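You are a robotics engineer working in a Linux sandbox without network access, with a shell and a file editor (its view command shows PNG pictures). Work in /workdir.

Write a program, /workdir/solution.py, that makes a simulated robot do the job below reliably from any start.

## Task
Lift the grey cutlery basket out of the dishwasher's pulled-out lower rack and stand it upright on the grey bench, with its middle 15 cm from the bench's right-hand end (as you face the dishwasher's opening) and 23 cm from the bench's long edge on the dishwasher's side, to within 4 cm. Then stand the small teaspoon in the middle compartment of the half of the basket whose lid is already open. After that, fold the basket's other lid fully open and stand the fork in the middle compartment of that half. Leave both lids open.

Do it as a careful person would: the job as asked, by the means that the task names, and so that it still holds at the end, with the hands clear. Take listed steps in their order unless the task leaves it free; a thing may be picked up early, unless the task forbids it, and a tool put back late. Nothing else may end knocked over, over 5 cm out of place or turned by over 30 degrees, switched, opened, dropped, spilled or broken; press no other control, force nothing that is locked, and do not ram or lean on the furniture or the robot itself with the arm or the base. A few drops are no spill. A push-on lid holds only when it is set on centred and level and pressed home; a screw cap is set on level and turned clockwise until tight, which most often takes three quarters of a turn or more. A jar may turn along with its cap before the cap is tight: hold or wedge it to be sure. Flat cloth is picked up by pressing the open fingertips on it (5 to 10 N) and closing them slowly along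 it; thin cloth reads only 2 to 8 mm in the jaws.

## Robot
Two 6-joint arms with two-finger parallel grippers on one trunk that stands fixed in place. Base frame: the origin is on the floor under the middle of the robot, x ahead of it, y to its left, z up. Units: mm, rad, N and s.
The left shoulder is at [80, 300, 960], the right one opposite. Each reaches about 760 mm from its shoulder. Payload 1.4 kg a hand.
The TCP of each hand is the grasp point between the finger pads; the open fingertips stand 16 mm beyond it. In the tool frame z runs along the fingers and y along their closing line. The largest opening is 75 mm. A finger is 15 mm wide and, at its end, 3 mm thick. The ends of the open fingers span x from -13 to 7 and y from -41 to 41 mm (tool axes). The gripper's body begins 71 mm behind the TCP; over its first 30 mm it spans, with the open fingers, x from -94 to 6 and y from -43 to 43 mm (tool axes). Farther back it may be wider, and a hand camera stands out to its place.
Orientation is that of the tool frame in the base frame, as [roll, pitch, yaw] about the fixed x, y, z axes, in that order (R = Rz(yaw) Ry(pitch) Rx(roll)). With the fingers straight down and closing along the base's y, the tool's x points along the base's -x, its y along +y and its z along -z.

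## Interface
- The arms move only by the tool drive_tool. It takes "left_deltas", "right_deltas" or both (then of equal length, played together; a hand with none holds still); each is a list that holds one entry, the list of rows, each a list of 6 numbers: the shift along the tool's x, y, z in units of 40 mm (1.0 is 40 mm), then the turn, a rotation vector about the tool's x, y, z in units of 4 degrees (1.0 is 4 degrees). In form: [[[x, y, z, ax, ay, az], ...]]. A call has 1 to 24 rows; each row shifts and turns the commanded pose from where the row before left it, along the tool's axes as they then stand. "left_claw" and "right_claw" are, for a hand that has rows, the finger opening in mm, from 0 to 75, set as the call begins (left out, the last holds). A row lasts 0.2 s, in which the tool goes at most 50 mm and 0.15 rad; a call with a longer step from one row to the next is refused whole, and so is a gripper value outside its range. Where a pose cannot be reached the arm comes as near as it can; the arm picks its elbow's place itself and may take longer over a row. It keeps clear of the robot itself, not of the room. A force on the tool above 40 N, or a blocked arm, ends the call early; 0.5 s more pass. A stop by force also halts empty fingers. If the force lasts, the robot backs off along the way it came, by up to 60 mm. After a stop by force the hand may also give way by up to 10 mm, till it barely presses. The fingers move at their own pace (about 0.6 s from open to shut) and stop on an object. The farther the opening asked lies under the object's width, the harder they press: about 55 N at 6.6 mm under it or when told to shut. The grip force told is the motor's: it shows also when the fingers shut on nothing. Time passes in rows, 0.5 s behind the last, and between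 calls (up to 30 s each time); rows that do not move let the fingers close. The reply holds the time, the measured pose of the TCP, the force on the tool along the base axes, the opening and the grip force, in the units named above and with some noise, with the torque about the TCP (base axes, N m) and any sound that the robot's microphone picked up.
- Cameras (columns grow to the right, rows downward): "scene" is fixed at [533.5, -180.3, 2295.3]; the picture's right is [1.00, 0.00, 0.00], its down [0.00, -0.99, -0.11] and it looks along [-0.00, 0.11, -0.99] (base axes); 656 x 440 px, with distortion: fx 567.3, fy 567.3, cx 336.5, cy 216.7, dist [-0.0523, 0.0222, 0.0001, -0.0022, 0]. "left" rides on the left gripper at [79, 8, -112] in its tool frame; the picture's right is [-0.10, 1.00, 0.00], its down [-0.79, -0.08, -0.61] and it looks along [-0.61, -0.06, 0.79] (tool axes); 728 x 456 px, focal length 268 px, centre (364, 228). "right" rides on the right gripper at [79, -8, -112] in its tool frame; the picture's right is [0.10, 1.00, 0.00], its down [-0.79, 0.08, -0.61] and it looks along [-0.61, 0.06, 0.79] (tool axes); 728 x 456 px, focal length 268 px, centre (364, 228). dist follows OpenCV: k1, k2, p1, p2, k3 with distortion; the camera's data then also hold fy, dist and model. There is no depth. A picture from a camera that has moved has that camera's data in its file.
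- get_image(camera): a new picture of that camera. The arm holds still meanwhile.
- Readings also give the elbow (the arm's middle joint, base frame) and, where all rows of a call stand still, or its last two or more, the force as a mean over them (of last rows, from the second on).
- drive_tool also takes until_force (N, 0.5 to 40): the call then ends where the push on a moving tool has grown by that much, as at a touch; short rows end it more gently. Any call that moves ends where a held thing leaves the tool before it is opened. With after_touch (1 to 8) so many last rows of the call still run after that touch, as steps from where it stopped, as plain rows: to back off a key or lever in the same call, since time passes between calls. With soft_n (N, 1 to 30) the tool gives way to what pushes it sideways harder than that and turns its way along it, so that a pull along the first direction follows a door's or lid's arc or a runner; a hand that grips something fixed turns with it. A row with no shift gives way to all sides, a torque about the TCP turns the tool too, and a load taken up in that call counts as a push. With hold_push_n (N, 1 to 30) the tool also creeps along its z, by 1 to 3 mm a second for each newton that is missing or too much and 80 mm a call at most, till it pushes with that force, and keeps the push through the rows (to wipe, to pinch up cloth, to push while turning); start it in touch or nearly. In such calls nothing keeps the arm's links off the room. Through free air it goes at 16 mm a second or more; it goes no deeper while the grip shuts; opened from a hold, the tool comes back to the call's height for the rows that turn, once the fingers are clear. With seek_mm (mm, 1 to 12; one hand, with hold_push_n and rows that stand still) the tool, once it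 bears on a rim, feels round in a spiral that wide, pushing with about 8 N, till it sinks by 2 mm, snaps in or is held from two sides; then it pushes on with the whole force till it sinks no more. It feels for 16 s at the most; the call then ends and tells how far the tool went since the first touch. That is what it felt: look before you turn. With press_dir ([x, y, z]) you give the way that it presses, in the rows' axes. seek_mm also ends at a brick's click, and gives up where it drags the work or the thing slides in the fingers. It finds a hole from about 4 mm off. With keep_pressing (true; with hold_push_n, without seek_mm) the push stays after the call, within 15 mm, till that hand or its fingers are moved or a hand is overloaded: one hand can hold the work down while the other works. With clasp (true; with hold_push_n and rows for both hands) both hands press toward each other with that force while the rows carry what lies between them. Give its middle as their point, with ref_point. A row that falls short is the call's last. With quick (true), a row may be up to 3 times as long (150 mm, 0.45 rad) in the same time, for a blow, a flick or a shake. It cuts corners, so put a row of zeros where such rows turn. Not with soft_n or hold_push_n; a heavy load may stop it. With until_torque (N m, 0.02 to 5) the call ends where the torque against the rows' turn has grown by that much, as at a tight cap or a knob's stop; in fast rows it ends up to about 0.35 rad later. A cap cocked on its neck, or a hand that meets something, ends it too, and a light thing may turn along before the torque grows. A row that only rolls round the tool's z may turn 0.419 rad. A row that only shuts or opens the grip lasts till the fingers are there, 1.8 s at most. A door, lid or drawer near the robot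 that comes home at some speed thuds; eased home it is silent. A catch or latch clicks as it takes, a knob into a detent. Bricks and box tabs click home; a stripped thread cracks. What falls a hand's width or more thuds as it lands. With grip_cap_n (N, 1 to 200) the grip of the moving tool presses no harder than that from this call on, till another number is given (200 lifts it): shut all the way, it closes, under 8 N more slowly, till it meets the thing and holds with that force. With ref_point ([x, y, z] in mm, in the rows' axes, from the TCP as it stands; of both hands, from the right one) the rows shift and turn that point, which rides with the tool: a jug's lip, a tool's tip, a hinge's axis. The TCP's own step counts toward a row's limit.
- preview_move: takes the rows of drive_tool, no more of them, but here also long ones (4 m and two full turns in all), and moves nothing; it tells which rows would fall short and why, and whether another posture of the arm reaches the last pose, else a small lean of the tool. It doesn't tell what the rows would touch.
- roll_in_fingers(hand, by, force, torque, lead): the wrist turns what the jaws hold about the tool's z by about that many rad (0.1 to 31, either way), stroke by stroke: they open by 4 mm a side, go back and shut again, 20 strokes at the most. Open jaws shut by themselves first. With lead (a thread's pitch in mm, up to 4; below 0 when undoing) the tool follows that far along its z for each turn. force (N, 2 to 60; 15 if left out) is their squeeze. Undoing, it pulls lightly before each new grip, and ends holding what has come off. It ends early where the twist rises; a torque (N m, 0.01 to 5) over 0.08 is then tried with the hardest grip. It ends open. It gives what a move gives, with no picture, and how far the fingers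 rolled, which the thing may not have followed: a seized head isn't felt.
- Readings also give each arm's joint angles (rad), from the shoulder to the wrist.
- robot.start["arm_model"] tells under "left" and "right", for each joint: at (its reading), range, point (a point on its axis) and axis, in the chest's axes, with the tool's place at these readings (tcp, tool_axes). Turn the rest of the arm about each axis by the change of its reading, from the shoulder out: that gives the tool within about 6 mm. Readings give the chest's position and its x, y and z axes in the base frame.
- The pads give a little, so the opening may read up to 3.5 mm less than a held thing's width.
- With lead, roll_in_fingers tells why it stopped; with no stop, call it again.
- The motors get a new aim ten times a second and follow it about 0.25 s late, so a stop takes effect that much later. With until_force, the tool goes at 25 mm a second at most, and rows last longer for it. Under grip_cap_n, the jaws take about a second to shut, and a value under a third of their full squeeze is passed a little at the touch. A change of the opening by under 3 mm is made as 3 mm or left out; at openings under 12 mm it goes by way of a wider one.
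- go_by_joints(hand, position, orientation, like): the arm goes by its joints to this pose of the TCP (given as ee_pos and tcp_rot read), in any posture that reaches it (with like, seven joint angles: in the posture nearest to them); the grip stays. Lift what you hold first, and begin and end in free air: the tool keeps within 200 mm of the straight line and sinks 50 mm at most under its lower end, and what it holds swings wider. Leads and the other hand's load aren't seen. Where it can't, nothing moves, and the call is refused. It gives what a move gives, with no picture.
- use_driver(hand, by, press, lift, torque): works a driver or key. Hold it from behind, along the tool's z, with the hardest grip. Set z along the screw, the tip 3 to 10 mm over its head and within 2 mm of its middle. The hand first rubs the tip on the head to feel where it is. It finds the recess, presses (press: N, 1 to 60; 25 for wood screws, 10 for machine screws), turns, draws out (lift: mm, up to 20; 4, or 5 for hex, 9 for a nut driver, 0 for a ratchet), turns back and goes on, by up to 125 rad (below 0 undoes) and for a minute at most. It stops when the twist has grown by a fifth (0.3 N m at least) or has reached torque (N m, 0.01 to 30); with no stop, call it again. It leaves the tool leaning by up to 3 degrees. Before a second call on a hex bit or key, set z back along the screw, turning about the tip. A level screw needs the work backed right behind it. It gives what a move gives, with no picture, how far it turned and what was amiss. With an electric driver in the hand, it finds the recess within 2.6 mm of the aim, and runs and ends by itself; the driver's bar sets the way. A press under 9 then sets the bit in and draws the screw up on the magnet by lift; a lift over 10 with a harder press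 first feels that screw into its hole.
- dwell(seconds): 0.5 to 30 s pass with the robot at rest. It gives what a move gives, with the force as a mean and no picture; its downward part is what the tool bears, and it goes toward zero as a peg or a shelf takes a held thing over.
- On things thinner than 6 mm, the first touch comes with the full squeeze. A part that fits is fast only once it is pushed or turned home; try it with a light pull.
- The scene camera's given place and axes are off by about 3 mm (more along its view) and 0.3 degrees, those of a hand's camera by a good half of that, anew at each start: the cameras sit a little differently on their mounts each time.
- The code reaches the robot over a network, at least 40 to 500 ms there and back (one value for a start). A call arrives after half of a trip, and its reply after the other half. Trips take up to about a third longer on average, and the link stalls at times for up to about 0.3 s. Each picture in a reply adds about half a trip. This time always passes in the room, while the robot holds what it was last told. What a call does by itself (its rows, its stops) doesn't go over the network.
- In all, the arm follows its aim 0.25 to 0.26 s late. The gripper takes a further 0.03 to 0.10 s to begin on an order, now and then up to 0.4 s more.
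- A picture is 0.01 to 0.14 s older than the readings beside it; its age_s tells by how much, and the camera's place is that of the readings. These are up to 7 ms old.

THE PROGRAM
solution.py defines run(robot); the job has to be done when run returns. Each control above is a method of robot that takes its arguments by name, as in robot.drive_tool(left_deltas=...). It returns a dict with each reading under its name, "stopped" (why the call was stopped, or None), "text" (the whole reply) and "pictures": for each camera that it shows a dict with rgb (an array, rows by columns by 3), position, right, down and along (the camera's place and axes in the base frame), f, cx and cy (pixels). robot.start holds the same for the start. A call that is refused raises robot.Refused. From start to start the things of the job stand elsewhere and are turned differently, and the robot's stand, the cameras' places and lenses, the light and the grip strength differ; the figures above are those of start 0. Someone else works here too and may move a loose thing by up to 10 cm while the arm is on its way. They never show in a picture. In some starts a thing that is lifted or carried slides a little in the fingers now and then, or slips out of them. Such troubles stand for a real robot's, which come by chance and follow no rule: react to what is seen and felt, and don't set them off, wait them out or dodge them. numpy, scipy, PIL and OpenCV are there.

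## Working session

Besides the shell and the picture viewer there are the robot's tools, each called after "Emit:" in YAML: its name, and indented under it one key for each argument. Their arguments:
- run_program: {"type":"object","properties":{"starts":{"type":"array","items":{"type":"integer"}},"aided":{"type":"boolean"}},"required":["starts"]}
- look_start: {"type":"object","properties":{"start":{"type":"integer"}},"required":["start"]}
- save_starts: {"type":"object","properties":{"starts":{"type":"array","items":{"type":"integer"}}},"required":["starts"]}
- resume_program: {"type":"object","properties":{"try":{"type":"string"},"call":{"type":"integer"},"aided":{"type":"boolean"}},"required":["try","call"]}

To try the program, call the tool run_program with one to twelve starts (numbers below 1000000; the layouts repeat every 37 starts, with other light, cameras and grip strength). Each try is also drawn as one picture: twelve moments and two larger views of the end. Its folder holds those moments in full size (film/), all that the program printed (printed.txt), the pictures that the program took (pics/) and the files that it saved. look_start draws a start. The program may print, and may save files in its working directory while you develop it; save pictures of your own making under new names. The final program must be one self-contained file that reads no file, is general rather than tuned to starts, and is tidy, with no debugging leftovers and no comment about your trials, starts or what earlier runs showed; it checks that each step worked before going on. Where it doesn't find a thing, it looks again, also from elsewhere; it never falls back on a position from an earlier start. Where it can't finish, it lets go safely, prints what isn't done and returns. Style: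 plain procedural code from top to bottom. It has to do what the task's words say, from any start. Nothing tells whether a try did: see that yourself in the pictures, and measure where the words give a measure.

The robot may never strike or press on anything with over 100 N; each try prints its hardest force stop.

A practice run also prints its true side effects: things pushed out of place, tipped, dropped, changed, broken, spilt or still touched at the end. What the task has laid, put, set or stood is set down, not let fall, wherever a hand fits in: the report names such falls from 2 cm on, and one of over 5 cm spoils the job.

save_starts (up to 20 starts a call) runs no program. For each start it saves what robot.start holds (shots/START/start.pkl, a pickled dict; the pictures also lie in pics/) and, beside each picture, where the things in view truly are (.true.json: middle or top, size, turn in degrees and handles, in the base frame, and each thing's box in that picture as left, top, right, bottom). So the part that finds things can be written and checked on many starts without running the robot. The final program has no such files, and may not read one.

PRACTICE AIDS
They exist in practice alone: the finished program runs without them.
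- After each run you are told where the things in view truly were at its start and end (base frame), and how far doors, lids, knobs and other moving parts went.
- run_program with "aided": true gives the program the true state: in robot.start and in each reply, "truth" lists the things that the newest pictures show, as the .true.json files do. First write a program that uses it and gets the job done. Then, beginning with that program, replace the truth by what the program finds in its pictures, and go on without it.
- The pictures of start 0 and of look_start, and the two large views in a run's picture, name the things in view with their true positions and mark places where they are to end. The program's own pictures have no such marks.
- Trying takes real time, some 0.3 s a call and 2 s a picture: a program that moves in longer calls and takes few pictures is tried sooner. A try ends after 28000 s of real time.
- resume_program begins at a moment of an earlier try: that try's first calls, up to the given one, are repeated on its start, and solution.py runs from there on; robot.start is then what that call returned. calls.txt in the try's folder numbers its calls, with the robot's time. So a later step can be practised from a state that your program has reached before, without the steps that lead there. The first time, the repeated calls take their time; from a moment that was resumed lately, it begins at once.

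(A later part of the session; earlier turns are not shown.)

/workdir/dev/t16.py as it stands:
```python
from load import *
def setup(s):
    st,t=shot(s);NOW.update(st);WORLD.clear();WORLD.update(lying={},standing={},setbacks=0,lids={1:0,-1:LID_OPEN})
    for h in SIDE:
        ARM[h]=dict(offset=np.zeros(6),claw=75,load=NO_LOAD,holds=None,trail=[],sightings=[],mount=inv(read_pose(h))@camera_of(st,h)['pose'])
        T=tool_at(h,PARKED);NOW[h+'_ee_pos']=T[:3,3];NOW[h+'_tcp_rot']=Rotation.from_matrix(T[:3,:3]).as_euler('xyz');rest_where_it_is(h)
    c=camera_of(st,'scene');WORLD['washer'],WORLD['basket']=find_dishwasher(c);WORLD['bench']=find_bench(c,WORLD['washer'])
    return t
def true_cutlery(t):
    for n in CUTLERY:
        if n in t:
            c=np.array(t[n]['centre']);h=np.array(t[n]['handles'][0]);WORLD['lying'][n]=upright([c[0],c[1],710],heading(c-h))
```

```bash
cd /workdir; cat parts/60_cutlery* parts/90_run*; cat dev/log_tail.py 2>/dev/null || ls dev parts
```

```text
# ---------------------------------------------------------------- the cutlery

def piece_grips(places, slopes):
    """Tool poses in a lying piece's frame, with the fingertips and nothing else on the bench at places along it.

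    The fingers point toward the head and down by the slopes.
    """
    place, slope, roll = combinations(places, np.array(slopes) * DEG, [np.pi, 0])
    grips = pose_of(np.c_[place, 0 * place, 7 * np.abs(np.cos(slope))], pointing(0 * slope, slope, roll)) @ pose_of(-FINGERTIP)
    balls = hand_balls(0)[16:]
    return grips[(apply_each(grips, balls[:, :3])[..., 2] - balls[:, 3]).min(1) > 3]


def end_grips(name):
    """Grips near the handle's end, from which the piece can be lowered into the basket."""
    return piece_grips(END_GRIPS[name], [56, 48, 64, 74])


def relay_grips(name):
    """Grips for laying the piece elsewhere."""
    return piece_grips(RELAY_GRIPS[name], [48, 56, 64, 74, 82, 90, 98, 106, 116, 124, 132])


def head_of(name):
    return CUTLERY[name][-1] * [1, 0, 1]


def pick_marks(hand, name, places, grips):
    """Marks for taking or laying the piece at each place with each grip; at a pinch the fingers may push the other piece aside."""
    poses, skip = (places[:, None] @ grips).reshape(-1, 4, 4), CUTLERY if WORLD['setbacks'] > 3 else [name]
    return ease(hand, raised(poses, (-12, 40, 90)), obstacles(hand, skip=('bench', *skip)), 50).reshape(len(places), -1)


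def poised(name, poses):
    """Tool poses from which the piece goes into the basket: over its half's rim, well away from lid and handle."""
    return shifted(poses, WORLD['basket'][:3, :3] @ [25 * HALF[name], 0, 150])


def plan_standing(hand, name, grip, count=6000):
    """The mark and the tool's pose in the basket's frame at which the piece, so gripped, stands best in its compartment.

    The head is aimed at the outer part of the compartment, because it tends to droop inward in the fingers.
    It counts against a pose if the hand's camera does not see the piece or the basket's handle on the way.
    """
    random = np.random.default_rng(0)
    lean = random.normal(size=(count, 3)) * [0.15, 0.15, 0]
    rot = spin(lean) @ turn(2, random.uniform(-np.pi, np.pi, count)) @ turn(1, np.pi / 2)
    foot = np.c_[HALF[name] * random.uniform(44, 58, count), random.uniform(-10, 10, count), random.uniform(7, 17, count)]
    poses = WORLD['basket'] @ pose_of(foot - rot @ head_of(name), rot) @ grip
    boxes, load = obstacles(hand, skip=('bench',)), carried(name, grip)
    marks, blind = ease(hand, poses[:, None], boxes, 24, load), 5 * ~handle_in_view(hand, poised(name, poses)) + 3 * (grip[2, 0] < 0)
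    best = np.argsort(blind - marks)[:count // 40]
    ways = np.concatenate([raised(poses[best], range(25, 126, 25)), poised(name, poses[best, None])], 1)
    marks = np.minimum(marks[best], ease(hand, ways, boxes, 24, load)) - blind[best]
    choice = np.argmax(marks - 0.2 * foot[best, 2])
    return marks[choice], inv(WORLD['basket']) @ poses[best[choice]]


def standing_options(name):
    """(mark, hand, grip) for the ways to stand the piece in the basket that are about as good as the best, which is first."""
    options = [(plan_standing(hand, name, grip, 2500)[0], hand, grip) for hand in SIDE for grip in end_grips(name)]
    options.sort(key=lambda option: -option[0])
    return [option for option in options if option[0] > min(options[0][0] - 1.5, 9)]


def sight_held_piece(hand):
    """Looks how the piece sits in the hand, and notes that if it shows clearly; gives the picture."""
    name, grip = ARM[hand]['holds'], ARM[hand]['grip']
    check_grip(hand, name)
    cam = look(hand)
    tool = cam['pose'] @ inv(ARM[hand]['mount'])
    pose, strength = track_piece(cam, name, tool @ inv(grip), apply(grip, FINGERTIP), [7, 1.5, 0.5, 0.01, 0.004, 0.025])
    change = inv(tool @ inv(grip)) @ pose  #D
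    print('in hand', round(float(strength), 2), change[:3, 3], spin_vector(change[:3, :3]) / DEG)  #D
    if strength > 0.4:
        note_hold(hand, name, inv(pose) @ tool)
    return cam


def pick_up(hand, name, hold, skew=np.eye(4)):
    """Takes the piece from the bench."""
    park(other(hand))
    lying, grip = WORLD['lying'][name], skew @ hold
    over = shifted(lying @ grip, [0, 0, 70])
    set_claw(hand, 75)
    cam = look_from(hand, (over @ ARM[hand]['mount'])[:3, 3], apply(lying, CUTLERY[name][[0, -1]] * [1.1, 0, 1]), joints_to_reach(hand, over))
    finds = [pose for merit, kind, pose in find_cutlery(cam, lying[:3, 3], 130, 7) if kind == name and merit > 0.22]
    if not finds:
        del WORLD['lying'][name]
        raise Setback('the %s is not where it was' % name)
    WORLD['lying'][name] = lying = finds[0]
    print(name, 'seen', lying[:3, 3], heading(lying[:, 0]) / DEG)  #D
    if pick_marks(hand, name, lying[None], grip[None]).max() < 0:
        raise Setback('the %s cannot be taken that way' % name)
    travel(hand, shifted(lying @ grip, [0, 0, 45]), claw=50)
    glide(hand, shifted(lying @ grip, [0, 0, 24]), step=12, within=1.5)
    lying, strength = track_piece(look(hand), name, WORLD['lying'].pop(name), np.zeros(3), [4, 3, 1.5, 1e-3, 1e-3, 0.03])
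    print(name, 'tracked', lying[:3, 3], heading(lying[:, 0]) / DEG, strength)  #D
    if strength < 0.06:
        raise Setback('the %s is not where it was' % name)
    glide(hand, shifted(lying @ grip, [0, 0, 14]), step=12, within=1.5)
    sink_to_touch(hand, 48, BENCH_TOP + grip[2, 3])
    show(hand, 'touch')  #D
    take_hold(hand, name, hold)
    print('sits', (inv(lying) @ tool_now(hand))[:3, 3], grip[:3, 3], NOW[hand + '_opening'])  #D
    glide(hand, shifted(tool_aimed(hand), [0, 0, 80]), step=12)
    sight_held_piece(hand)


def lay_down(hand, place):
    name, pose = ARM[hand]['holds'], place @ ARM[hand]['grip']
    travel(hand, shifted(pose, [0, 0, 60]))
    glide(hand, shifted(pose, [0, 0, 22]), step=12)
    check_grip(hand, name)
    sink_to_touch(hand, 60, pose[2, 3])
    let_go(hand, 40)
    WORLD['lying'][name] = place
    glide(hand, shifted(tool_aimed(hand), [0, 0, 70]), step=15, within=None)


def taking_marks(hand, name):
    """For each relay grip, the best mark for taking the piece where it lies, and the skew at which the hand comes for it.

    The closing fingers turn the piece by that skew and may roll it over, so a skew never gets a good mark.
    """
    lying, grips, angles = WORLD['lying'][name], relay_grips(name), np.arange(-45, 46, 15)[:, None]
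    tips = (grips @ pose_of(FINGERTIP))[:, :3, 3]
    skews = upright(tips, angles * DEG) @ pose_of(-tips)
    marks = pick_marks(hand, name, lying[None], (skews @ grips).reshape(-1, 4, 4)).reshape(len(angles), -1)
    room = room_to_stand(name, lying @ skews.reshape(-1, 4, 4)).reshape(marks.shape)
    marks = np.minimum(marks, np.where(angles, 11, 36)) - 0.1 * np.abs(angles) - np.maximum(min(room_to_stand(name, lying[None])[0], 5) - room, 0)
    return marks.max(0), skews[marks.argmax(0), range(len(grips))]


def best_relay(name, places, ready):
    """The mark, hand, grip, skew and place for laying the piece at one of the places; ready marks each for what follows."""
    lying, grips, plans = WORLD['lying'][name], relay_grips(name), []
    awkward = 8 * np.abs(grips[:, 0, 2]) + 3 * ((grips @ pose_of(FINGERTIP))[:, 0, 3] > -40) + whim(len(grips))
    for hand in SIDE:
        taking, skews = taking_marks(hand, name)
        laying = np.minimum(pick_marks(hand, name, places, grips), 36)
        marks = np.minimum(np.minimum(taking, laying), ready[:, None])
        worth = marks + 0.3 * (taking + laying) + 0.7 * np.minimum(ready, 50)[:, None] - awkward - 100 * (marks < 3)
        place, grip = np.unravel_index(np.argmax(worth - 0.02 * norm(places[:, None, :3, 3] - lying[:3, 3], axis=2)), worth.shape)
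        plans.append((marks[place, grip], hand, grips[grip], skews[grip], places[place]))
    return max(plans, key=lambda plan: plan[0])


def free_places(name, step, turn_step):
    """Poses on the bench with room for the piece."""
    x, y, yaw = combinations(np.arange(60, 480, step), np.arange(60, 700, step), np.arange(0, 360, turn_step) * DEG)
    places = WORLD['bench'] @ upright(np.c_[x, y, 0 * x], yaw)
    return places[room_to_stand(name, places) > 36]


def ready_places(name, options):
    """The places from which one of the options takes the piece most easily, and their marks."""
    places = free_places(name, 15, 5)
    marks = np.max([pick_marks(hand, name, places, grip[None])[:, 0] for _, hand, grip in options[:3]], 0)
    best = np.argsort(-marks)[:150]
    return places[best], marks[best]


def plan_relay(name, places, ready):
    """Like best_relay; where no grip will do for that, for a place on the way."""
    direct = best_relay(name, places, ready)
    if direct[0] > min(10, 0.5 * ready.max()):
        return direct
    midway, grips = free_places(name, 60, 30), relay_grips(name)
    onward = [np.minimum(pick_marks(hand, name, midway, grips), np.minimum(pick_marks(hand, name, places, grips), ready[:, None]).max(0))
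              for hand in SIDE]
    return max(direct, best_relay(name, midway, np.max(onward, (0, 2)) - 4), key=lambda plan: plan[0])


def make_room(name):
    """Lays the piece elsewhere if the basket at its stand would be on it or make it hard to take."""
    later = {'basket': WORLD['stand'], 'lids': BOTH_OPEN, 'standing': {'teaspoon': -1} if name == 'fork' else {}}
    now = max(taking_marks(hand, name)[0].max() for hand in SIDE)
    then = max(supposing(later, taking_marks, hand, name)[0].max() for hand in SIDE)
    print('room for', name, now, then)  #D
    if then < min(now - 5, 18):
        places = supposing(later, free_places, name, 60, 30)
        ready = np.max([supposing(later, pick_marks, hand, name, places, relay_grips(name)) for hand in SIDE], (0, 2))
        mark, hand, grip, skew, place = best_relay(name, places, np.minimum(ready, room_to_stand(name, places)) - 10)
        print('early relay', name, mark, hand, place[:3, 3], heading(place[:, 0]) / DEG, grip[:3, 2], heading(skew[:, 0]) / DEG)  #D
        if mark > then:
            pick_up(hand, name, grip, skew)
            lay_down(hand, place)


def poise_piece(hand):
    """Brings the held piece over its compartment; gives the tool's pose in the basket's frame at which it will stand there."""
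    name = ARM[hand]['holds']
    within_basket = plan_standing(hand, name, ARM[hand]['grip'])[1]
    measure_basket(hand, poised(name, WORLD['basket'] @ within_basket))
    check_grip(hand, name)
    travel(hand, poised(name, WORLD['basket'] @ within_basket))
    cam = sight_held_piece(hand)
    if handle_in_view(hand, tool_now(hand)[None])[0]:
        confirm_basket(cam)
    mark, within_basket = plan_standing(hand, name, ARM[hand]['grip'], 12000)
    print('standing', mark, within_basket[:3, 3])  #D
    if mark < -3 or NOW[hand + '_opening'] < ON_EDGE:
        raise Setback('the %s does not fit in as it is held' % name)
    travel(hand, poised(name, WORLD['basket'] @ within_basket), within=None)
    glide(hand, shifted(WORLD['basket'] @ within_basket, [0, 0, 135]), step=12)
    if handle_in_view(hand, tool_now(hand)[None])[0]:
        note_basket(look(hand))
    return within_basket


def put_in_basket(hand):
    """Lowers the held piece, head first, to the floor of its compartment and leaves it there."""
    name = ARM[hand]['holds']
    within_basket = poise_piece(hand)
    check_grip(hand, name)
    pose = WORLD['basket'] @ within_basket
    for height in (125, 90, 50, 15):
        glide(hand, shifted(pose, [0, 0, height]), step=10, within=1.5 if height > 50 else None)
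        show(hand, 'foot %s' % apply(inv(WORLD['basket']) @ held_pose(hand), head_of(name)))  #D
        if lag(hand) > 12:
            raise Setback('the %s meets something on its way in' % name)
    slipped = NOW[hand + '_opening'] < EMPTY
    if not slipped:
        sink_to_touch(hand, 56, pose[2, 3])
        foot = apply(inv(WORLD['basket']) @ held_pose(hand), head_of(name))
        show(hand, 'touch %s' % foot)  #D
        if (np.abs(foot - [41 * HALF[name], 0, 7]) > [38, 28, 19]).any():
            raise Setback('the %s is not on the floor of its compartment' % name)
    let_go(hand, 24)
    glide(hand, shifted(pose, [0, 0, 125]), step=10, within=None)
    if not (slipped and find_piece(name)):
        WORLD['standing'][name] = HALF[name]


def stand_piece(name):
    """Sees to it that the piece stands in the middle compartment of its half."""
    relaid = False
    for _ in range(4):
        if name in WORLD['standing']:
            return
        if name not in WORLD['lying'] and not find_piece(name):
            raise Setback('the %s is not to be seen on the bench' % name)
        place_basket()
        options = standing_options(name)
        marks = np.minimum([pick_marks(hand, name, WORLD['lying'][name][None], grip[None]).max() for _, hand, grip in options], 30)
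        print(name, 'options', ' '.join('%.0f%s%.0f/%.0f%s' % (m, h[0], np.arcsin(-g[2, 2]) / DEG, apply(g, FINGERTIP)[0], 'u' if g[2, 0] < 0 else '') for m, h, g in options), np.array(marks))  #D
        able = marks > (3 if relaid else 12)
        if able.any():
            _, hand, grip = options[np.argmax(marks + 2 * np.array([option[0] for option in options]) + whim(len(options)) + 100 * able)]
            pick_up(hand, name, grip)
            put_in_basket(hand)
        else:
            mark, hand, grip, skew, place = plan_relay(name, *ready_places(name, options))
            print('relay', name, mark, hand, place[:3, 3], heading(place[:, 0]) / DEG, grip[:3, 2], heading(skew[:, 0]) / DEG)  #D
            if mark < 0:
                del WORLD['lying'][name]
                raise Setback('the %s is out of reach' % name)
            pick_up(hand, name, grip, skew)
            lay_down(hand, place)
            relaid = True
    raise Setback('the %s is not in the basket' % name)
# ---------------------------------------------------------------- the job

def get_bearings():
    """Surveys the room, calibrates both arms, and notes where the cutlery lies."""
    survey()
    for hand in SIDE:
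        look(hand)
    for name in CUTLERY:
        if name not in WORLD['lying']:
            find_piece(name)


def check_the_end():
    """Makes sure that the lids are still open and the basket in its place."""
    for half in (1, -1):
        open_lid(half)
    place_basket()


def recover():
    for hand in SIDE:
        for _ in range(3):
            try:
                come_free(hand)
                break
            except Exception as trouble:
                print('While coming free:', trouble)


def attempt(step, *args):
    """Runs a step, and after a setback again; tells whether it was done."""
    for setbacks in range(10):
        WORLD['setbacks'] = setbacks
        try:
            step(*args)
            return True
        except Exception as trouble:
            print('Setback:', trouble)
            _note(trouble)  #D
            recover()
    return False


def run(robot):
    NOW.update(robot.start)
    WORLD.update(robot=robot, lying={}, standing={}, lids={1: 0, -1: LID_OPEN})
    for hand in SIDE:
        mount = inv(read_pose(hand)) @ camera_of(robot.start, hand)['pose']
        ARM[hand] = {'offset': np.zeros(6), 'sightings': [], 'mount': mount, 'claw': 75, 'holds': None, 'load': NO_LOAD, 'trail': []}
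        rest_where_it_is(hand)
    steps = [('find the dishwasher, the basket and the bench', get_bearings),
             ('stand the basket on the bench', place_basket),
             ('see that the first lid is open', open_lid, -1),
             ('stand the teaspoon in the basket', stand_piece, 'teaspoon'),
             ('open the second lid', open_lid, 1),
             ('stand the fork in the basket', stand_piece, 'fork'),
             ('check the result', check_the_end)]
    while steps and attempt(*steps[0][1:]):
        steps.pop(0)
    for hand in SIDE:
        attempt(park, hand)
    print('Not done: ' + '; '.join(step[0] for step in steps) if steps else 'Done.')


# ---- development only
import pickle as _pickle, traceback as _tb
np.set_printoptions(precision=1, suppress=True, linewidth=170)
_LOG = []
class _Spy:
    def __init__(s, robot): s.r = robot; s.start = robot.start; s.Refused = robot.Refused; s.n = 0
    def __getattr__(s, name):
        def call(**k):
            r = getattr(s.r, name)(**k); s.n += 1
            import copy, sys
            f = sys._getframe(1); where = []
            while f and f.f_code.co_name != 'run': where.append(f.f_code.co_name); f = f.f_back
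            _LOG.append(dict(n=s.n, call=name, args=k, reply=r, now={a: b for a, b in NOW.items() if a not in ('pictures', 'truth')}, arm=copy.deepcopy(ARM), world=copy.deepcopy({a: b for a, b in WORLD.items() if a != 'robot'}), where=where[::-1]))
            return r
        return call
def show(hand, tag=''):
    T, A = tool_now(hand), tool_aimed(hand)
    print(len(_LOG), tag, hand[0], 't', NOW['t'], 'p', T[:3, 3], 'err', T[:3, 3] - A[:3, 3], spin_vector(T[:3, :3] @ A[:3, :3].T) / DEG, 'F', NOW[hand + '_force'], 'open', NOW[hand + '_opening'])
_SEEN = []
def _note(trouble):
    print('   at call', len(_LOG), 't', NOW['t'], [f.name for f in _tb.extract_tb(trouble.__traceback__)][1:])
    _SEEN.append(str(trouble)[:32])
    if not isinstance(trouble, (Setback, WORLD['robot'].Refused)) or _SEEN.count(_SEEN[-1]) >= 5: raise trouble
_run = run
def run(robot):
    try: _run(_Spy(robot))
    except Exception: print(_tb.format_exc())
    finally: _pickle.dump((robot.start, _LOG), open('log.pkl', 'wb'))
```

```bash
cd /workdir; cat parts/25_cutlery*; ls runs | tail -30; cat dev/load.py; cat dev/t88.py; cat dev/t86.py; cat dev/t35.py
```

```text
# ---------------------------------------------------------------- finding the cutlery

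def outline_of(name):
    """Points all round a piece of cutlery, in its own frame, and their outward normals."""
    shape = CUTLERY[name]
    loop = np.vstack([shape, shape[::-1] * [1, -1, 1], shape[:1]])
    run = np.r_[0, np.cumsum(norm(np.diff(loop, axis=0), axis=1))]
    places = np.arange(0, run[-1], 2.5)
    points, ahead = (np.stack([np.interp(places + more, run, column) for column in loop.T], 1) for more in (0, 0.1))
    return points, unit((ahead - points)[:, [1, 0, 2]] * [-1, 1, 0])


def outline_strength(cam, points, normals, poses, width):
    """For each pose, how well the picture has an edge all along the outline and a calm surface beyond."""
    edge, beside = (project(cam, apply_each(poses, spots)) for spots in (points, points + width * normals))
    inside, outside, beyond = (sample(cam['light'], edge + out * (beside - edge)) for out in (-1, 1, 3))
    shading = outside - beyond
    signs = np.nan_to_num(np.tanh(norm(inside - outside - 0.8 * shading, axis=2)) - np.tanh(norm(shading, axis=2)))
    headward = points[:, 0] > np.percentile(points[:, 0], 58)
    parts = np.array([np.average(signs, 1, 1e-6 + (1 + 3 * normals[:, 0] ** 2) * (side * points[:, 1] > 0) * end)
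                      for side in (1, -1) for end in (headward, ~headward)])
    return parts.mean(0) - 0.7 * parts.std(0)


def fit_outline(cam, points, normals, pose, spread):
    """The pose near a guess at which the outline fits best, and its strength; spread is in the pose's axes."""
    pixel = norm(pose[:3, 3] - cam['pose'][:3, 3]) / cam['lens'][0, 0]
    random, middle, deviation = np.random.default_rng(0), np.zeros(6), np.diag(spread)
    for width in np.geomspace(max(2.6, pixel), np.clip(2 * pixel, 1, max(1.65, pixel)), 9):
        tries = middle + random.normal(size=(400, 6)) @ deviation
        strength = outline_strength(cam, points, normals, pose @ pose_of(tries[:, :3], spin(tries[:, 3:])), width)
        best = tries[np.argsort(0.002 * np.square(tries / spread).sum(1) - strength)[:30]]
        middle, deviation = best.mean(0), np.linalg.cholesky(np.cov(best.T) + np.diag(np.square(spread)) * 1e-4).T
    pose = pose @ pose_of(middle[:3], spin(middle[3:]))
    return pose, outline_strength(cam, points, normals, pose[None], width)[0]


def track_piece(cam, name, pose, pivot, spread):
    """Like fit_outline, for as much of a piece as is in view; spread is about a pivot in the piece's frame."""
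    points, normals = outline_of(name)
    seen = in_view(cam, project(cam, apply(pose, points + 5 * normals))) & in_view(cam, project(cam, apply(pose, points + [6, 0, 0])))
    if seen.sum() < 30:
        return pose, 0
    found, strength = fit_outline(cam, points[seen] - pivot, normals[seen], pose @ pose_of(pivot), spread)
    return found @ pose_of(-pivot), strength


def within_bench(places):
    """How far each place is inside the bench's edges."""
    along, across = np.moveaxis(apply(inv(WORLD['bench']), places)[..., :2], -1, 0)
    return np.min([along, across, BENCH_WIDTH - across], 0)


def bare_bench(cam, places):
    """Whether each place is on the bench top and not hidden from the camera by the robot, the dishwasher or the basket."""
    eye, bare = cam['pose'][:3, 3], within_bench(places) > 2
    inverses, sizes = around_basket(cam['name'], 'bench', *CUTLERY)
    body, size = box(WORLD['basket'], (-90, 90), (-120, 120), (0, 135))
    for inverse, size in zip([*inverses, inv(body)], [*sizes, size]):
        size, start, way = size + 8, apply(inverse, eye), (places[::3, ::3] - eye) @ inverse[:3, :3].T + 1e-6
        enter, leave = np.sort([(-size - start) / way, (size - start) / way], 0)
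        passes = np.maximum(enter.max(-1), 0) > np.minimum(leave.min(-1), 1)
        bare &= np.kron(passes, np.ones((3, 3), bool))[:len(places), :len(places)]
    return bare


def find_cutlery(cam, centre, reach, height_doubt):
    """(merit, name, pose) of what looks like a fork or a teaspoon within reach of a place, the likeliest first."""
    step = 2.0
    span = np.arange(-reach - 120, reach + 120, step)
    places = np.stack([*np.meshgrid(span + centre[0], span + centre[1]), np.full((len(span), len(span)), BENCH_TOP)], -1)
    view = sample(cam['light'], project(cam, places + [0, 0, 7]))
    known = np.isfinite(view).all(2) & bare_bench(cam, places)
    if not known.any():
        return []
    view[~known] = np.median(view[known], 0)
    ground = cv2.medianBlur(np.uint8(np.clip(view * 36, 0, 255)), 25) / 36
    odd = np.float32(np.tanh(norm(view - ground, axis=2) / 0.8) * known)
    allowed = known & (norm(places[..., :2] - centre[:2], axis=2) < reach) & (within_bench(places) > 20)
    finds = []
    for name in CUTLERY:
        matches, tried = [], []
        for yaw in np.arange(0, 360, 4) * DEG:
            body = np.zeros((115, 115), np.uint8)
            cv2.fillPoly(body, [np.int32(((outline_of(name)[0] @ turn(2, yaw).T)[:, :2] / step + 57) * 16)], 1, shift=4)
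            ring = cv2.dilate(body, np.ones((11, 11))) - cv2.dilate(body, np.ones((3, 3)))
            score = cv2.filter2D(odd, -1, np.float32(body / body.sum() - 1.5 * ring / ring.sum())) * allowed
            matches.append((score.max(), places.reshape(-1, 3)[score.argmax()], yaw))
        for score, place, yaw in sorted(matches, key=lambda match: -match[0]):
            if len(tried) < 4 and score > 0.1 and all(norm(place - p) > 40 or np.cos(yaw - y) < 0.9 for p, y in tried):
                tried.append((place, yaw))
                pose, strength = fit_outline(cam, *outline_of(name), upright(place, yaw), [7, 3, height_doubt, 1e-3, 1e-3, 0.05])
                finds.append((strength * (1.15 if name == 'fork' else 1), name, pose))
    distinct = []
    for find in sorted(finds, key=lambda find: -find[0]):
        if all((np.abs(apply(inv(pose), find[2][:3, 3])[:2]) > [90, 20]).any() for _, _, pose in distinct):
            distinct.append(find)
    return distinct
012_start8
013_start21
014_start21
014_start5
015_start21
015_start5
016_start0
016_start12
016_start21
016_start5
017_start0
017_start12
017_start5
018_start0
018_start13
018_start8
019_start13
019_start21
019_start30
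020_start53
020_start54
020_start58
020_start62
021_start0
021_start12
021_start17
021_start5
022_start22
023_start22
023_start23
"""Loads the parts into one namespace, for offline tests."""
import glob,pickle,json,sys,time
for f in sorted(glob.glob('/workdir/parts/[0-9]*.py')): exec(compile(open(f).read(),f,'exec'))
np.set_printoptions(precision=1,suppress=True,linewidth=170)
def shot(s):
    st=pickle.load(open(f'/workdir/shots/{s}/start.pkl','rb'));t={}
    for c in ('left','right','scene'): t.update({x['name']:x for x in json.load(open(f'/workdir/shots/{s}/pics/000_{c}.true.json'))['things']})
    return st,t
def grid(ims,cols):
    H=max(i.shape[0] for i in ims);W=max(i.shape[1] for i in ims)
    M=np.zeros((H*((len(ims)+cols-1)//cols),W*cols,3),np.uint8)
    for k,i in enumerate(ims): M[k//cols*H:k//cols*H+i.shape[0],k%cols*W:k%cols*W+i.shape[1]]=i
    return M
def bgr(rgb,sc=1,gamma=1):
    im=np.uint8(255*(np.clip(np.nan_to_num(rgb),0,255)/255)**gamma)[:,:,::-1]
    return np.ascontiguousarray(cv2.resize(im,None,fx=sc,fy=sc,interpolation=cv2.INTER_CUBIC if sc>1 else cv2.INTER_AREA))
def draw(img,c,P,col=(0,0,255),sc=1):
    P=np.asarray(P,float);Q=np.concatenate([np.linspace(a,b,12) for a,b in zip(P,P[1:])]) if len(P)>1 else P
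    ok=apply(inv(c['pose']),Q)[:,2]>5
    uv=(project(c,Q[ok])+.5)*sc-.5
    if len(uv)>1: cv2.polylines(img,[np.int32(np.clip(uv,-1e4,1e4)*16)],False,col,1,cv2.LINE_AA,4)
    elif len(uv): cv2.circle(img,tuple(np.int32(uv[0]*16).tolist()),32,col,-1,cv2.LINE_AA,4)
def ticks(im,x0,y0,res,step=20):
    im=np.ascontiguousarray(im)
    for x in range(int(np.ceil(x0/step)*step),int(x0+im.shape[1]*res),step):
        cv2.putText(im,str(x),(int((x-x0)/res),10),0,.35,(0,255,255))
        for y in range(int(np.ceil(y0/step)*step),int(y0+im.shape[0]*res),step):
            cv2.drawMarker(im,(int((x-x0)/res),int((y-y0)/res)),(0,0,255),cv2.MARKER_CROSS,5);cv2.putText(im,str(y),(0,int((y-y0)/res)),0,.35,(0,255,255))
    return im
def wrapd(a): return (a+180)%360-180
def log(run):
    a,_,b=str(run).partition(':')
    return pickle.load(open(glob.glob(f'/workdir/runs/{int(a):03d}_*{"start"+b if b else ""}/log.pkl')[0],'rb'))
def shots_of(run):
    st,L=log(run);out=[]
    for e in L:
        if e['call']=='get_image':
            n=e['args']['camera'];c=camera_of(e['reply'],n);c.update(name=n,e=e)
            if n!='scene': NOW.update(e['now']);c['q']=read_joints(n);c['read']=read_pose(n)
            out.append(c)
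    return out
def truth(r): return {t['name']:t for t in r.get('truth',[])}
def dots(im,c,P,col=(0,0,255),sc=1):
    for uv in project(c,P): cv2.circle(im,tuple(np.int32(np.clip(((uv+.5)*sc-.5)*16,-3e4,3e4)).tolist()),12,col,-1,cv2.LINE_AA,4)
def draw_basket(im,c,B,sc=1,col=(0,0,255)):
    y=np.linspace(-112.2,112.2,15);z=BAR_MIDDLE+5.7-BAR_BOW*(y/POST)**2
    for x in(-10.2,10.2): draw(im,c,apply(B,np.vstack([[x,-112.2,131],np.c_[0*y+x,y,z],[x,112.2,131]])),col,sc)
    draw(im,c,apply(B,[[81,-112,127],[81,112,127],[-81,112,127],[-81,-112,127],[81,-112,127]]),(0,255,0),sc)
class Replay:
    """Feeds logged pictures to look()."""
    def __init__(s): s.e=None
    def get_image(s,camera): return s.e['reply']
def replay_looks(run):
    st,L=log(run);R=Replay();NOW.update(st);WORLD.update(robot=R,lying={},standing={})
    c=camera_of(st,'scene');WORLD['washer'],WORLD['basket']=find_dishwasher(c);WORLD['bench']=find_bench(c,WORLD['washer']);WORLD['lids']={1:0,-1:LID_OPEN}
    for h in SIDE: ARM[h]=dict(offset=np.zeros(6),claw=75,load=NO_LOAD,sightings=[],mount=inv(read_pose(h))@camera_of(st,h)['pose'])
    for e in L:
        if e['call']=='get_image' and e['args']['camera']!='scene':
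            R.e=e;NOW.update(e['now']);h=e['args']['camera'];c=look(h);c.update(name=h,e=e);yield c
def logged_cam(L,k):
    """The picture of call k as look() gave it (pose with the offsets of the following call)."""
    e=L[k];h=e['args']['camera'];c=camera_of(e['reply'],h);nx=L[min(k+1,len(L)-1)];c.update(e=e,world=nx['world'],arm=nx['arm'])
    if h=='scene': c['pose']=nx['world'].get('scene camera',c['pose']);return c
    m=nx['arm'][h]['mount'];read=c['pose']@inv(m);hide_hand(c,read,e['now'][h+'_opening']);c['q']=joints_for(h,read)
    c['tool']=tool_at(h,c['q']+nx['arm'][h]['offset']);c['pose']=c['tool']@m;return c
def all_cams(run):
    st,L=log(run);return [logged_cam(L,k) for k,e in enumerate(L) if e['call']=='get_image']
def limits(hand,P,boxes,claw,load=NO_LOAD,n=4):
    q=joints_to_reach(hand,P)[None];c,r=arm_balls(hand,q+ARM[hand]['offset'],claw,load);nh=len(hand_balls(claw));out=[]
    G=np.array([box_distance((boxes[0][k:k+1],boxes[1][k:k+1]),c)[0]-r for k in range(len(boxes[0]))])
    for k in np.argsort(G.min(1))[:n]:
        b=G[k].argmin();nm='hand%s'%hand_balls(claw)[b].round() if b<nh else 'load' if b<nh+len(load) else 'limb%d'%(b-nh-len(load))
        out.append('%.0f %s~box%s'%(G[k,b],nm,(2*boxes[1][k]).round()))
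    return ' | '.join(out)+' joints %.0f'%(joint_room(q)[0]/DEG)
def state(L,k):
    e=L[k];WORLD.clear();WORLD.update(e['world']);ARM.update(e['arm']);NOW.update(e['now'])
from t16 import *
t=setup(int(sys.argv[1]));G=basket_goal();print('goal',G)
for yaw,dx,dy in ((0,17,24),(0,20,22),(5,24,22),(10,28,20),(-5,24,24),(180,18,24)):
    S=upright(G+[dx,dy,0],yaw*DEG);WORLD['basket']=S;WORLD['lids']={1:0,-1:LID_OPEN};WORLD['standing']={}
    print('yaw',yaw,'off',round(np.hypot(dx,dy)),'room %.1f'%room_to_stand('basket',S[None])[0])
    for h in SIDE:
        for g in end_grips('teaspoon'):
            m,P=plan_standing(h,'teaspoon',g,6000)
            if m>-3: print('   spoon',h,round(np.arcsin(-g[2,2])/DEG),'u' if g[2,0]<0 else '','%.1f'%m,P[:3,3],P[:3,2]*57,handle_in_view(h,poised('teaspoon',(S@P)[None])),limits(h,S@P,obstacles(h,skip=('bench',)),24,carried('teaspoon',g),2))
    WORLD['standing']={'teaspoon':-1}
    m,h,way=plan_lid(1,8000);print('   lid',h,'%.1f'%m,(inv(S)@way[0])[:3,2]*57,[round(joint_room(joints_to_reach(h,w))/DEG) for w in way],joints_to_reach(h,way[0])/DEG,limits(h,way[1],around_basket(h),0,n=2))
    WORLD['lids']=dict(BOTH_OPEN)
    print('   fork',' '.join('%.0f%s%.0f/%.0f%s' % (m, h[0], np.arcsin(-g[2, 2]) / DEG, apply(g, FINGERTIP)[0], 'u' if g[2, 0] < 0 else '') for m, h, g in standing_options('fork')))
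from t16 import *
import io,contextlib
for s in map(int,sys.argv[1:]):
    t=setup(s);true_cutlery(t);WORLD['stand']=S=supposing({'lying':{}},plan_stand);R=np.random.default_rng(s);L=dict(WORLD['lying'])
    for stage in range(4):
        WORLD['lids']={1:LID_OPEN*(stage>1),-1:LID_OPEN};WORLD['standing']=dict(list(HALF.items())[:(stage+1)//2]);WORLD['lying']={n:p for n,p in L.items() if n not in WORLD['standing']}
        for k in range(4):
            for _ in range(500):
                d=R.uniform(-100,100,3)*[1,1,0];a=R.uniform(-.3,.3);B=shifted(S@upright([0,0,0],a),d);WORLD['basket']=B
                if 40<norm(d)<100 and room_to_stand('basket',B[None])[0]>-3: break
            t0=time.time();f=io.StringIO()
            with contextlib.redirect_stdout(f):
                try: plan_slide();ok='ok'
                except Setback as e: ok='NO'
            print(s,'stage',stage,d[:2],round(a/DEG),ok,f.getvalue().splitlines()[-1][:100],'%.1fs'%(time.time()-t0))
from t16 import *
def pick_up(*a): pass
import t16,load
def _lay(hand,place): WORLD['lying'][_lay.name]=place
def _pick(hand,name,hold,skew=None): _lay.name=name
def _put(hand): WORLD['standing'][_lay.name]=HALF[_lay.name];WORLD['lying'].pop(_lay.name);print('  in by',hand)
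G=make_room.__globals__;G.update(pick_up=_pick,lay_down=_lay,put_in_basket=_put,place_basket=lambda:None)
for s in map(int,sys.argv[1:]):
    t=setup(s);true_cutlery(t);t0=time.time();print('== start',s)
    try:
        WORLD['stand']=supposing({'lying':{}},plan_stand)
        for n in list(WORLD['lying']): make_room(n)
        hand,grip,stand=plan_carry()
        WORLD['basket']=WORLD['stand'];print(' time %.1f'%(time.time()-t0),'lid %.1f %s'%plan_lid(1)[:2])
        stand_piece('teaspoon');WORLD['lids'][1]=LID_OPEN;stand_piece('fork');print(' time %.1f'%(time.time()-t0))
    except Setback as e: print('SETBACK',e)
```

```bash
cd /workdir; cat runs/023_start22/printed.txt | cut -c1-220 | head -120; ls runs/023_start22 runs/023_start23
```

```text
find teaspoon [371.4 -81.8 710. ] {'fork': array([378.4, -79.6])}
find teaspoon [ 374.5 -136.2  710. ] {'teaspoon': array([569.6, -57.2])}
basket off by [ 127.4 -389.8  127.2]
stand [ 263.7 -288.4  710. ] 10.200000000000003 worth -2.954254150390625 0.896636962890625 6
room for fork 36.0 36.0
room for teaspoon 36.0 36.0
carry right [-53.6  19.5   0. ] -1.0 6.0 [ 579.9 -227.4  710. ] -104.79999999999998 21.249881093170988
basket seen [12.2  9.7  0.1] [ 61.7 -16.2  24. ]
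lid 1 1.0 0.7800001
26 lifted r t 61.5 p [ 378.2 -681.3 1228.6] err [  6.   -2.1 -22. ] [2.4 3.  0.4] F [-1.9, 1.7, -5.4] open 13.2
30 foot miss [-19.9   1.8 209.9] r t 79.0 p [ 581.  -211.5 1131.8] err [ -0.6  -0.  -22.2] [ 0.5  5.2 -0.3] F [1.5, 0.5, 1.3] open 13.2
held miss [ -4.6 -10.1   0. ] -1.5824623683871666
32 foot miss [-21.3   1.8 190.2] r t 80.9 p [ 584.1 -200.6 1112. ] err [ -1.3   0.1 -23.3] [ 0.4  5.4 -0.4] F [0.9, -0.5, 1.6] open 13.2
33 foot miss [-23.6   1.6 130.9] r t 82.5 p [ 582.1 -200.9 1052.7] err [ -3.3  -0.2 -23.7] [ 0.5  5.4 -0.4] F [0.2, -0.9, 0.7] open 13.2
held miss [ 0.7  1.2 -0. ] -0.13393176499533357
35 foot miss [-23.6   1.6  77.5] r t 84.9 p [ 580.6 -202.   999.4] err [ -4.1  -0.1 -22.3] [ 0.4  5.2 -0.5] F [2.1, -0.9, -0.6] open 13.2
36 foot miss [-24.3   3.   31.9] r t 86.6 p [ 579.3 -200.8  953.8] err [ -5.4   1.1 -21.5] [ 0.5  5.  -0.4] F [-2.5, -0.5, 1.6] open 13.2
48 touch r t 99.6 p [ 582.2 -199.3  934.1] err [-2.4  2.6  6.8] [-0.1 -1.7  0.5] F [-2.9, -0.2, 2.7] open 13.2
49 righted r t 101.8 p [ 577.7 -217.6  932.5] err [-1.2  6.3 12.4] [-0.1 -2.3  1.4] F [1.6, 1.4, 1.4] open 13.2
51 let go r t 104.8 p [ 577.6 -217.6  932.2] err [-0.1 -0.  -0.3] [-0.  0. -0.] F [0.7, 0.5, 0.6] open 36.2
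basket off by [344.4  80.9  -0. ]
slide 25 25 -4.66009521484375 right [ 78.5 -45.  109. ] [ 0.  0. -1.] room -12.98211669921875
slide 24 25 -2.5348968505859375 right [-78.5 -60.  109. ] [ 0.   0.2 -1. ] room -12.98211669921875
slide 23 25 -2.5348968505859375 right [-78.5 -60.  109. ] [ 0.   0.2 -1. ] room -12.98211669921875
slide 22 25 2.4649147987365723 right [-78.5  45.  109. ] [ 0.   0.5 -0.9] room -12.98211669921875
slide 21 25 7.589389034032747 right [-78.5  45.  109. ] [ 0.   0.5 -0.9] room -12.98211669921875
slide 20 25 13.502544403076172 right [-78.5  30.  109. ] [ 0.   0.5 -0.9] room -12.98211669921875
basket seen [ 65.3 -22.8   7.9] [ 48.5 -67.7  19. ]
Setback: the right hand does not see the basket where it was
   at call 58 t 120.0 ['place_basket', 'slide_basket', 'measure_basket', 'confirm_basket']
basket off by [434.3  68.6   0.1]
slide 26 26 -6.450736586030074 right [ 78.5 -75.  109. ] [ 0.   0.3 -0.9] room -12.140090942382812
slide 25 26 -6.9622802734375 right [  15.  -110.5  109. ] [-0.5  0.  -0.9] room -12.140090942382812
slide 24 26 -4.070619904157417 right [ 78.5 -90.  109. ] [ 0.   0.5 -0.9] room -12.140090942382812
slide 23 26 -6.9622802734375 right [  15.  -110.5  109. ] [-0.5  0.  -0.9] room -12.140090942382812
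slide 22 26 -3.0733489990234375 right [-78.5 -60.  109. ] [ 0.   0.5 -0.9] room -12.140090942382812
slide 21 26 1.1781005859375 right [-78.5 -60.  109. ] [ 0.   0.5 -0.9] room -12.140090942382812
slide 20 26 3.2928924560546875 right [-78.5 -60.  109. ] [ 0.   0.5 -0.9] room -12.140090942382812
slide 19 26 3.2928924560546875 right [-78.5 -60.  109. ] [ 0.   0.5 -0.9] room -12.140090942382812
slide 18 26 -0.552490234375 right [ 78.5 -90.  109. ] [ 0.   0.2 -1. ] room -12.140090942382812
slide 17 26 -0.552490234375 right [ 78.5 -90.  109. ] [ 0.   0.2 -1. ] room -12.140090942382812
slide 16 26 -0.552490234375 right [ 78.5 -90.  109. ] [ 0.   0.2 -1. ] room -12.140090942382812
slide 15 26 3.692638397216797 right [-78.5 -60.  109. ] [ 0.   0.5 -0.9] room -12.140090942382812
slide 14 26 12.41890975060512 right [-78.5 -15.  109. ] [ 0.   0.6 -0.8] room -12.140090942382812
basket seen [10.3 -1.5  4.6] [ 88.2 -68.3  24. ]
basket seen None [ 75.3 -39.4   3. ]
75 rim r t 155.0 p [ 670.1 -157.9  834.7] err [-0.8 -1.7  0.8] [ 0.8  0.  -0.2] F [-6.3, -1.0, 6.1] open 4.7
81 slid r t 170.8 p [ 336.  -189.8  828.2] err [-7.8 -2.1 -5.8] [-0.3  1.9 -0.1] F [1.0, -0.2, -4.1] open 4.7
basket off by [173.7  62.2  -0.1]
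slide 18 18 -3.72039794921875 right [-78.5 -75.  109. ] [ 0.  0. -1.] room -12.535263061523438
slide 17 18 -3.72039794921875 right [-78.5 -75.  109. ] [ 0.  0. -1.] room -12.535263061523438
slide 16 18 -3.72039794921875 right [-78.5 -75.  109. ] [ 0.  0. -1.] room -12.535263061523438
slide 15 18 -3.72039794921875 right [-78.5 -75.  109. ] [ 0.  0. -1.] room -12.535263061523438
slide 14 18 -3.3978729248046875 right [-78.5 -60.  109. ] [ 0.  0. -1.] room -12.535263061523438
slide 13 18 1.0943756103515625 right [-78.5  75.  109. ] [ 0.  0. -1.] room -12.535263061523438
slide 12 18 6.8929290771484375 right [-78.5  75.  109. ] [ 0.  0. -1.] room -12.535263061523438
slide 11 18 16.148387908935547 right [-78.5  75.  109. ] [ 0.  0. -1.] room -12.535263061523438
basket seen [ 6.5 -1.9 -4.7] [ 83.  -62.8  22. ]
basket seen [-23.9  -2.8   9.5] [59.8  9.1 10. ]
99 rim r t 202.8 p [ 436.1 -152.9  842.6] err [0.6 0.  2.6] [-0.1 -0.2  0.2] F [-0.9, 0.3, 6.2] open 4.7
102 slid r t 213.1 p [ 197.  -164.5  838.3] err [ 0.6  2.4 -1.5] [ 0.8 -0.2  0.2] F [3.3, 2.8, -0.2] open 4.7
basket off by [30.1 86.8  0.1]
slide 5 5 -1.8438150808520377 left [-60.  110.5 109. ] [ 0.  0. -1.] room 0.896636962890625
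slide 4 5 -1.8438150808520377 left [-60.  110.5 109. ] [ 0.  0. -1.] room 0.896636962890625
slide 3 5 -1.8438150808520377 left [-60.  110.5 109. ] [ 0.  0. -1.] room 0.896636962890625
slide 2 5 -1.8438150808520377 left [-60.  110.5 109. ] [ 0.  0. -1.] room 0.896636962890625
slide 1 5 -1.1347808837890625 right [-78.5  75.  109. ] [ 0.  0. -1.] room 0.896636962890625
Setback: there is no way to slide the basket to its place
   at call 107 t 222.3 ['place_basket', 'slide_basket', 'plan_slide']
basket off by [30.3 87.3  0.1]
slide 5 5 0.575927734375 left [ 78.5  90.  109. ] [-0.  -0.3 -0.9] room 0.896636962890625
slide 4 5 0.575927734375 left [ 78.5  90.  109. ] [-0.  -0.3 -0.9] room 0.896636962890625
slide 3 5 -0.6930941454428894 left [-60.  110.5 109. ] [ 0.2  0.  -1. ] room 0.896636962890625
slide 2 5 -1.49322509765625 right [-78.5  60.  109. ] [ 0.  0. -1.] room 0.896636962890625
slide 1 5 -0.9198760986328125 right [-78.5  75.  109. ] [ 0.  0. -1.] room 0.896636962890625
Setback: there is no way to slide the basket to its place
   at call 108 t 222.3 ['place_basket', 'slide_basket', 'plan_slide']
basket off by [30.2 87.   0.1]
slide 5 5 0.575927734375 left [ 78.5  90.  109. ] [-0.  -0.3 -0.9] room 0.896636962890625
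slide 4 5 0.575927734375 left [ 78.5  90.  109. ] [-0.  -0.3 -0.9] room 0.896636962890625
slide 3 5 0.575927734375 left [ 78.5  90.  109. ] [-0.  -0.3 -0.9] room 0.896636962890625
slide 2 5 -1.7340087890625 right [-78.5  60.  109. ] [ 0.  0. -1.] room 0.896636962890625
slide 1 5 -1.0215911865234375 right [-78.5  75.  109. ] [ 0.  0. -1.] room 0.896636962890625
Setback: there is no way to slide the basket to its place
   at call 109 t 222.3 ['place_basket', 'slide_basket', 'plan_slide']
basket off by [30.1 87.3  0.1]
slide 5 5 -2.0811749497361505 left [-60.  110.5 109. ] [ 0.  0. -1.] room 0.896636962890625
slide 4 5 -2.0811749497361505 left [-60.  110.5 109. ] [ 0.  0. -1.] room 0.896636962890625
slide 3 5 -2.0811749497361505 left [-60.  110.5 109. ] [ 0.  0. -1.] room 0.896636962890625
slide 2 5 -1.85650634765625 right [-78.5  60.  109. ] [ 0.  0. -1.] room 0.896636962890625
slide 1 5 -1.07733154296875 right [-78.5  75.  109. ] [ 0.  0. -1.] room 0.896636962890625
Setback: there is no way to slide the basket to its place
   at call 110 t 222.3 ['place_basket', 'slide_basket', 'plan_slide']
basket off by [30.  86.6  0.1]
slide 5 5 -1.5711419181550696 left [-60.  110.5 109. ] [ 0.  0. -1.] room 0.896636962890625
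slide 4 5 -1.5711419181550696 left [-60.  110.5 109. ] [ 0.  0. -1.] room 0.896636962890625
slide 3 5 -1.5711419181550696 left [-60.  110.5 109. ] [ 0.  0. -1.] room 0.896636962890625
slide 2 5 -1.5711419181550696 left [-60.  110.5 109. ] [ 0.  0. -1.] room 0.896636962890625
slide 1 5 -1.2293701171875 right [-78.5  75.  109. ] [ 0.  0. -1.] room 0.896636962890625
Setback: there is no way to slide the basket to its place
   at call 111 t 222.3 ['place_basket', 'slide_basket', 'plan_slide']
Traceback (most recent call last):
  File "solution.py", line 1690, in run
    try: _run(_Spy(robot))
         ~~~~^^^^^^^^^^^^^
  File "solution.py", line 1658, in run
    while steps and attempt(*steps[0][1:]):
                    ~~~~~~~^^^^^^^^^^^^^^^
  File "solution.py", line 1639, in attempt
    _note(trouble)  #D
    ~~~~~^^^^^^^^^
  File "solution.py", line 1687, in _note
    if not isinstance(trouble, (Setback, WORLD['robot'].Refused)) or _SEEN.count(_SEEN[-1]) >= 5: raise trouble
                                                                                                  ^^^^^^^^^^^^^
  File "solution.py", line 1635, in attempt
    step(*args)
    ~~~~^^^^^^^
  File "solution.py", line 1286, in place_basket
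    slide_basket()
    ~~~~~~~~~~~~^^
runs/023_start22:
calls.txt
film
film.png
log.pkl
pics
printed.txt
solution.py

runs/023_start23:
calls.txt
film
film.png
log.pkl
pics
printed.txt
solution.py
```

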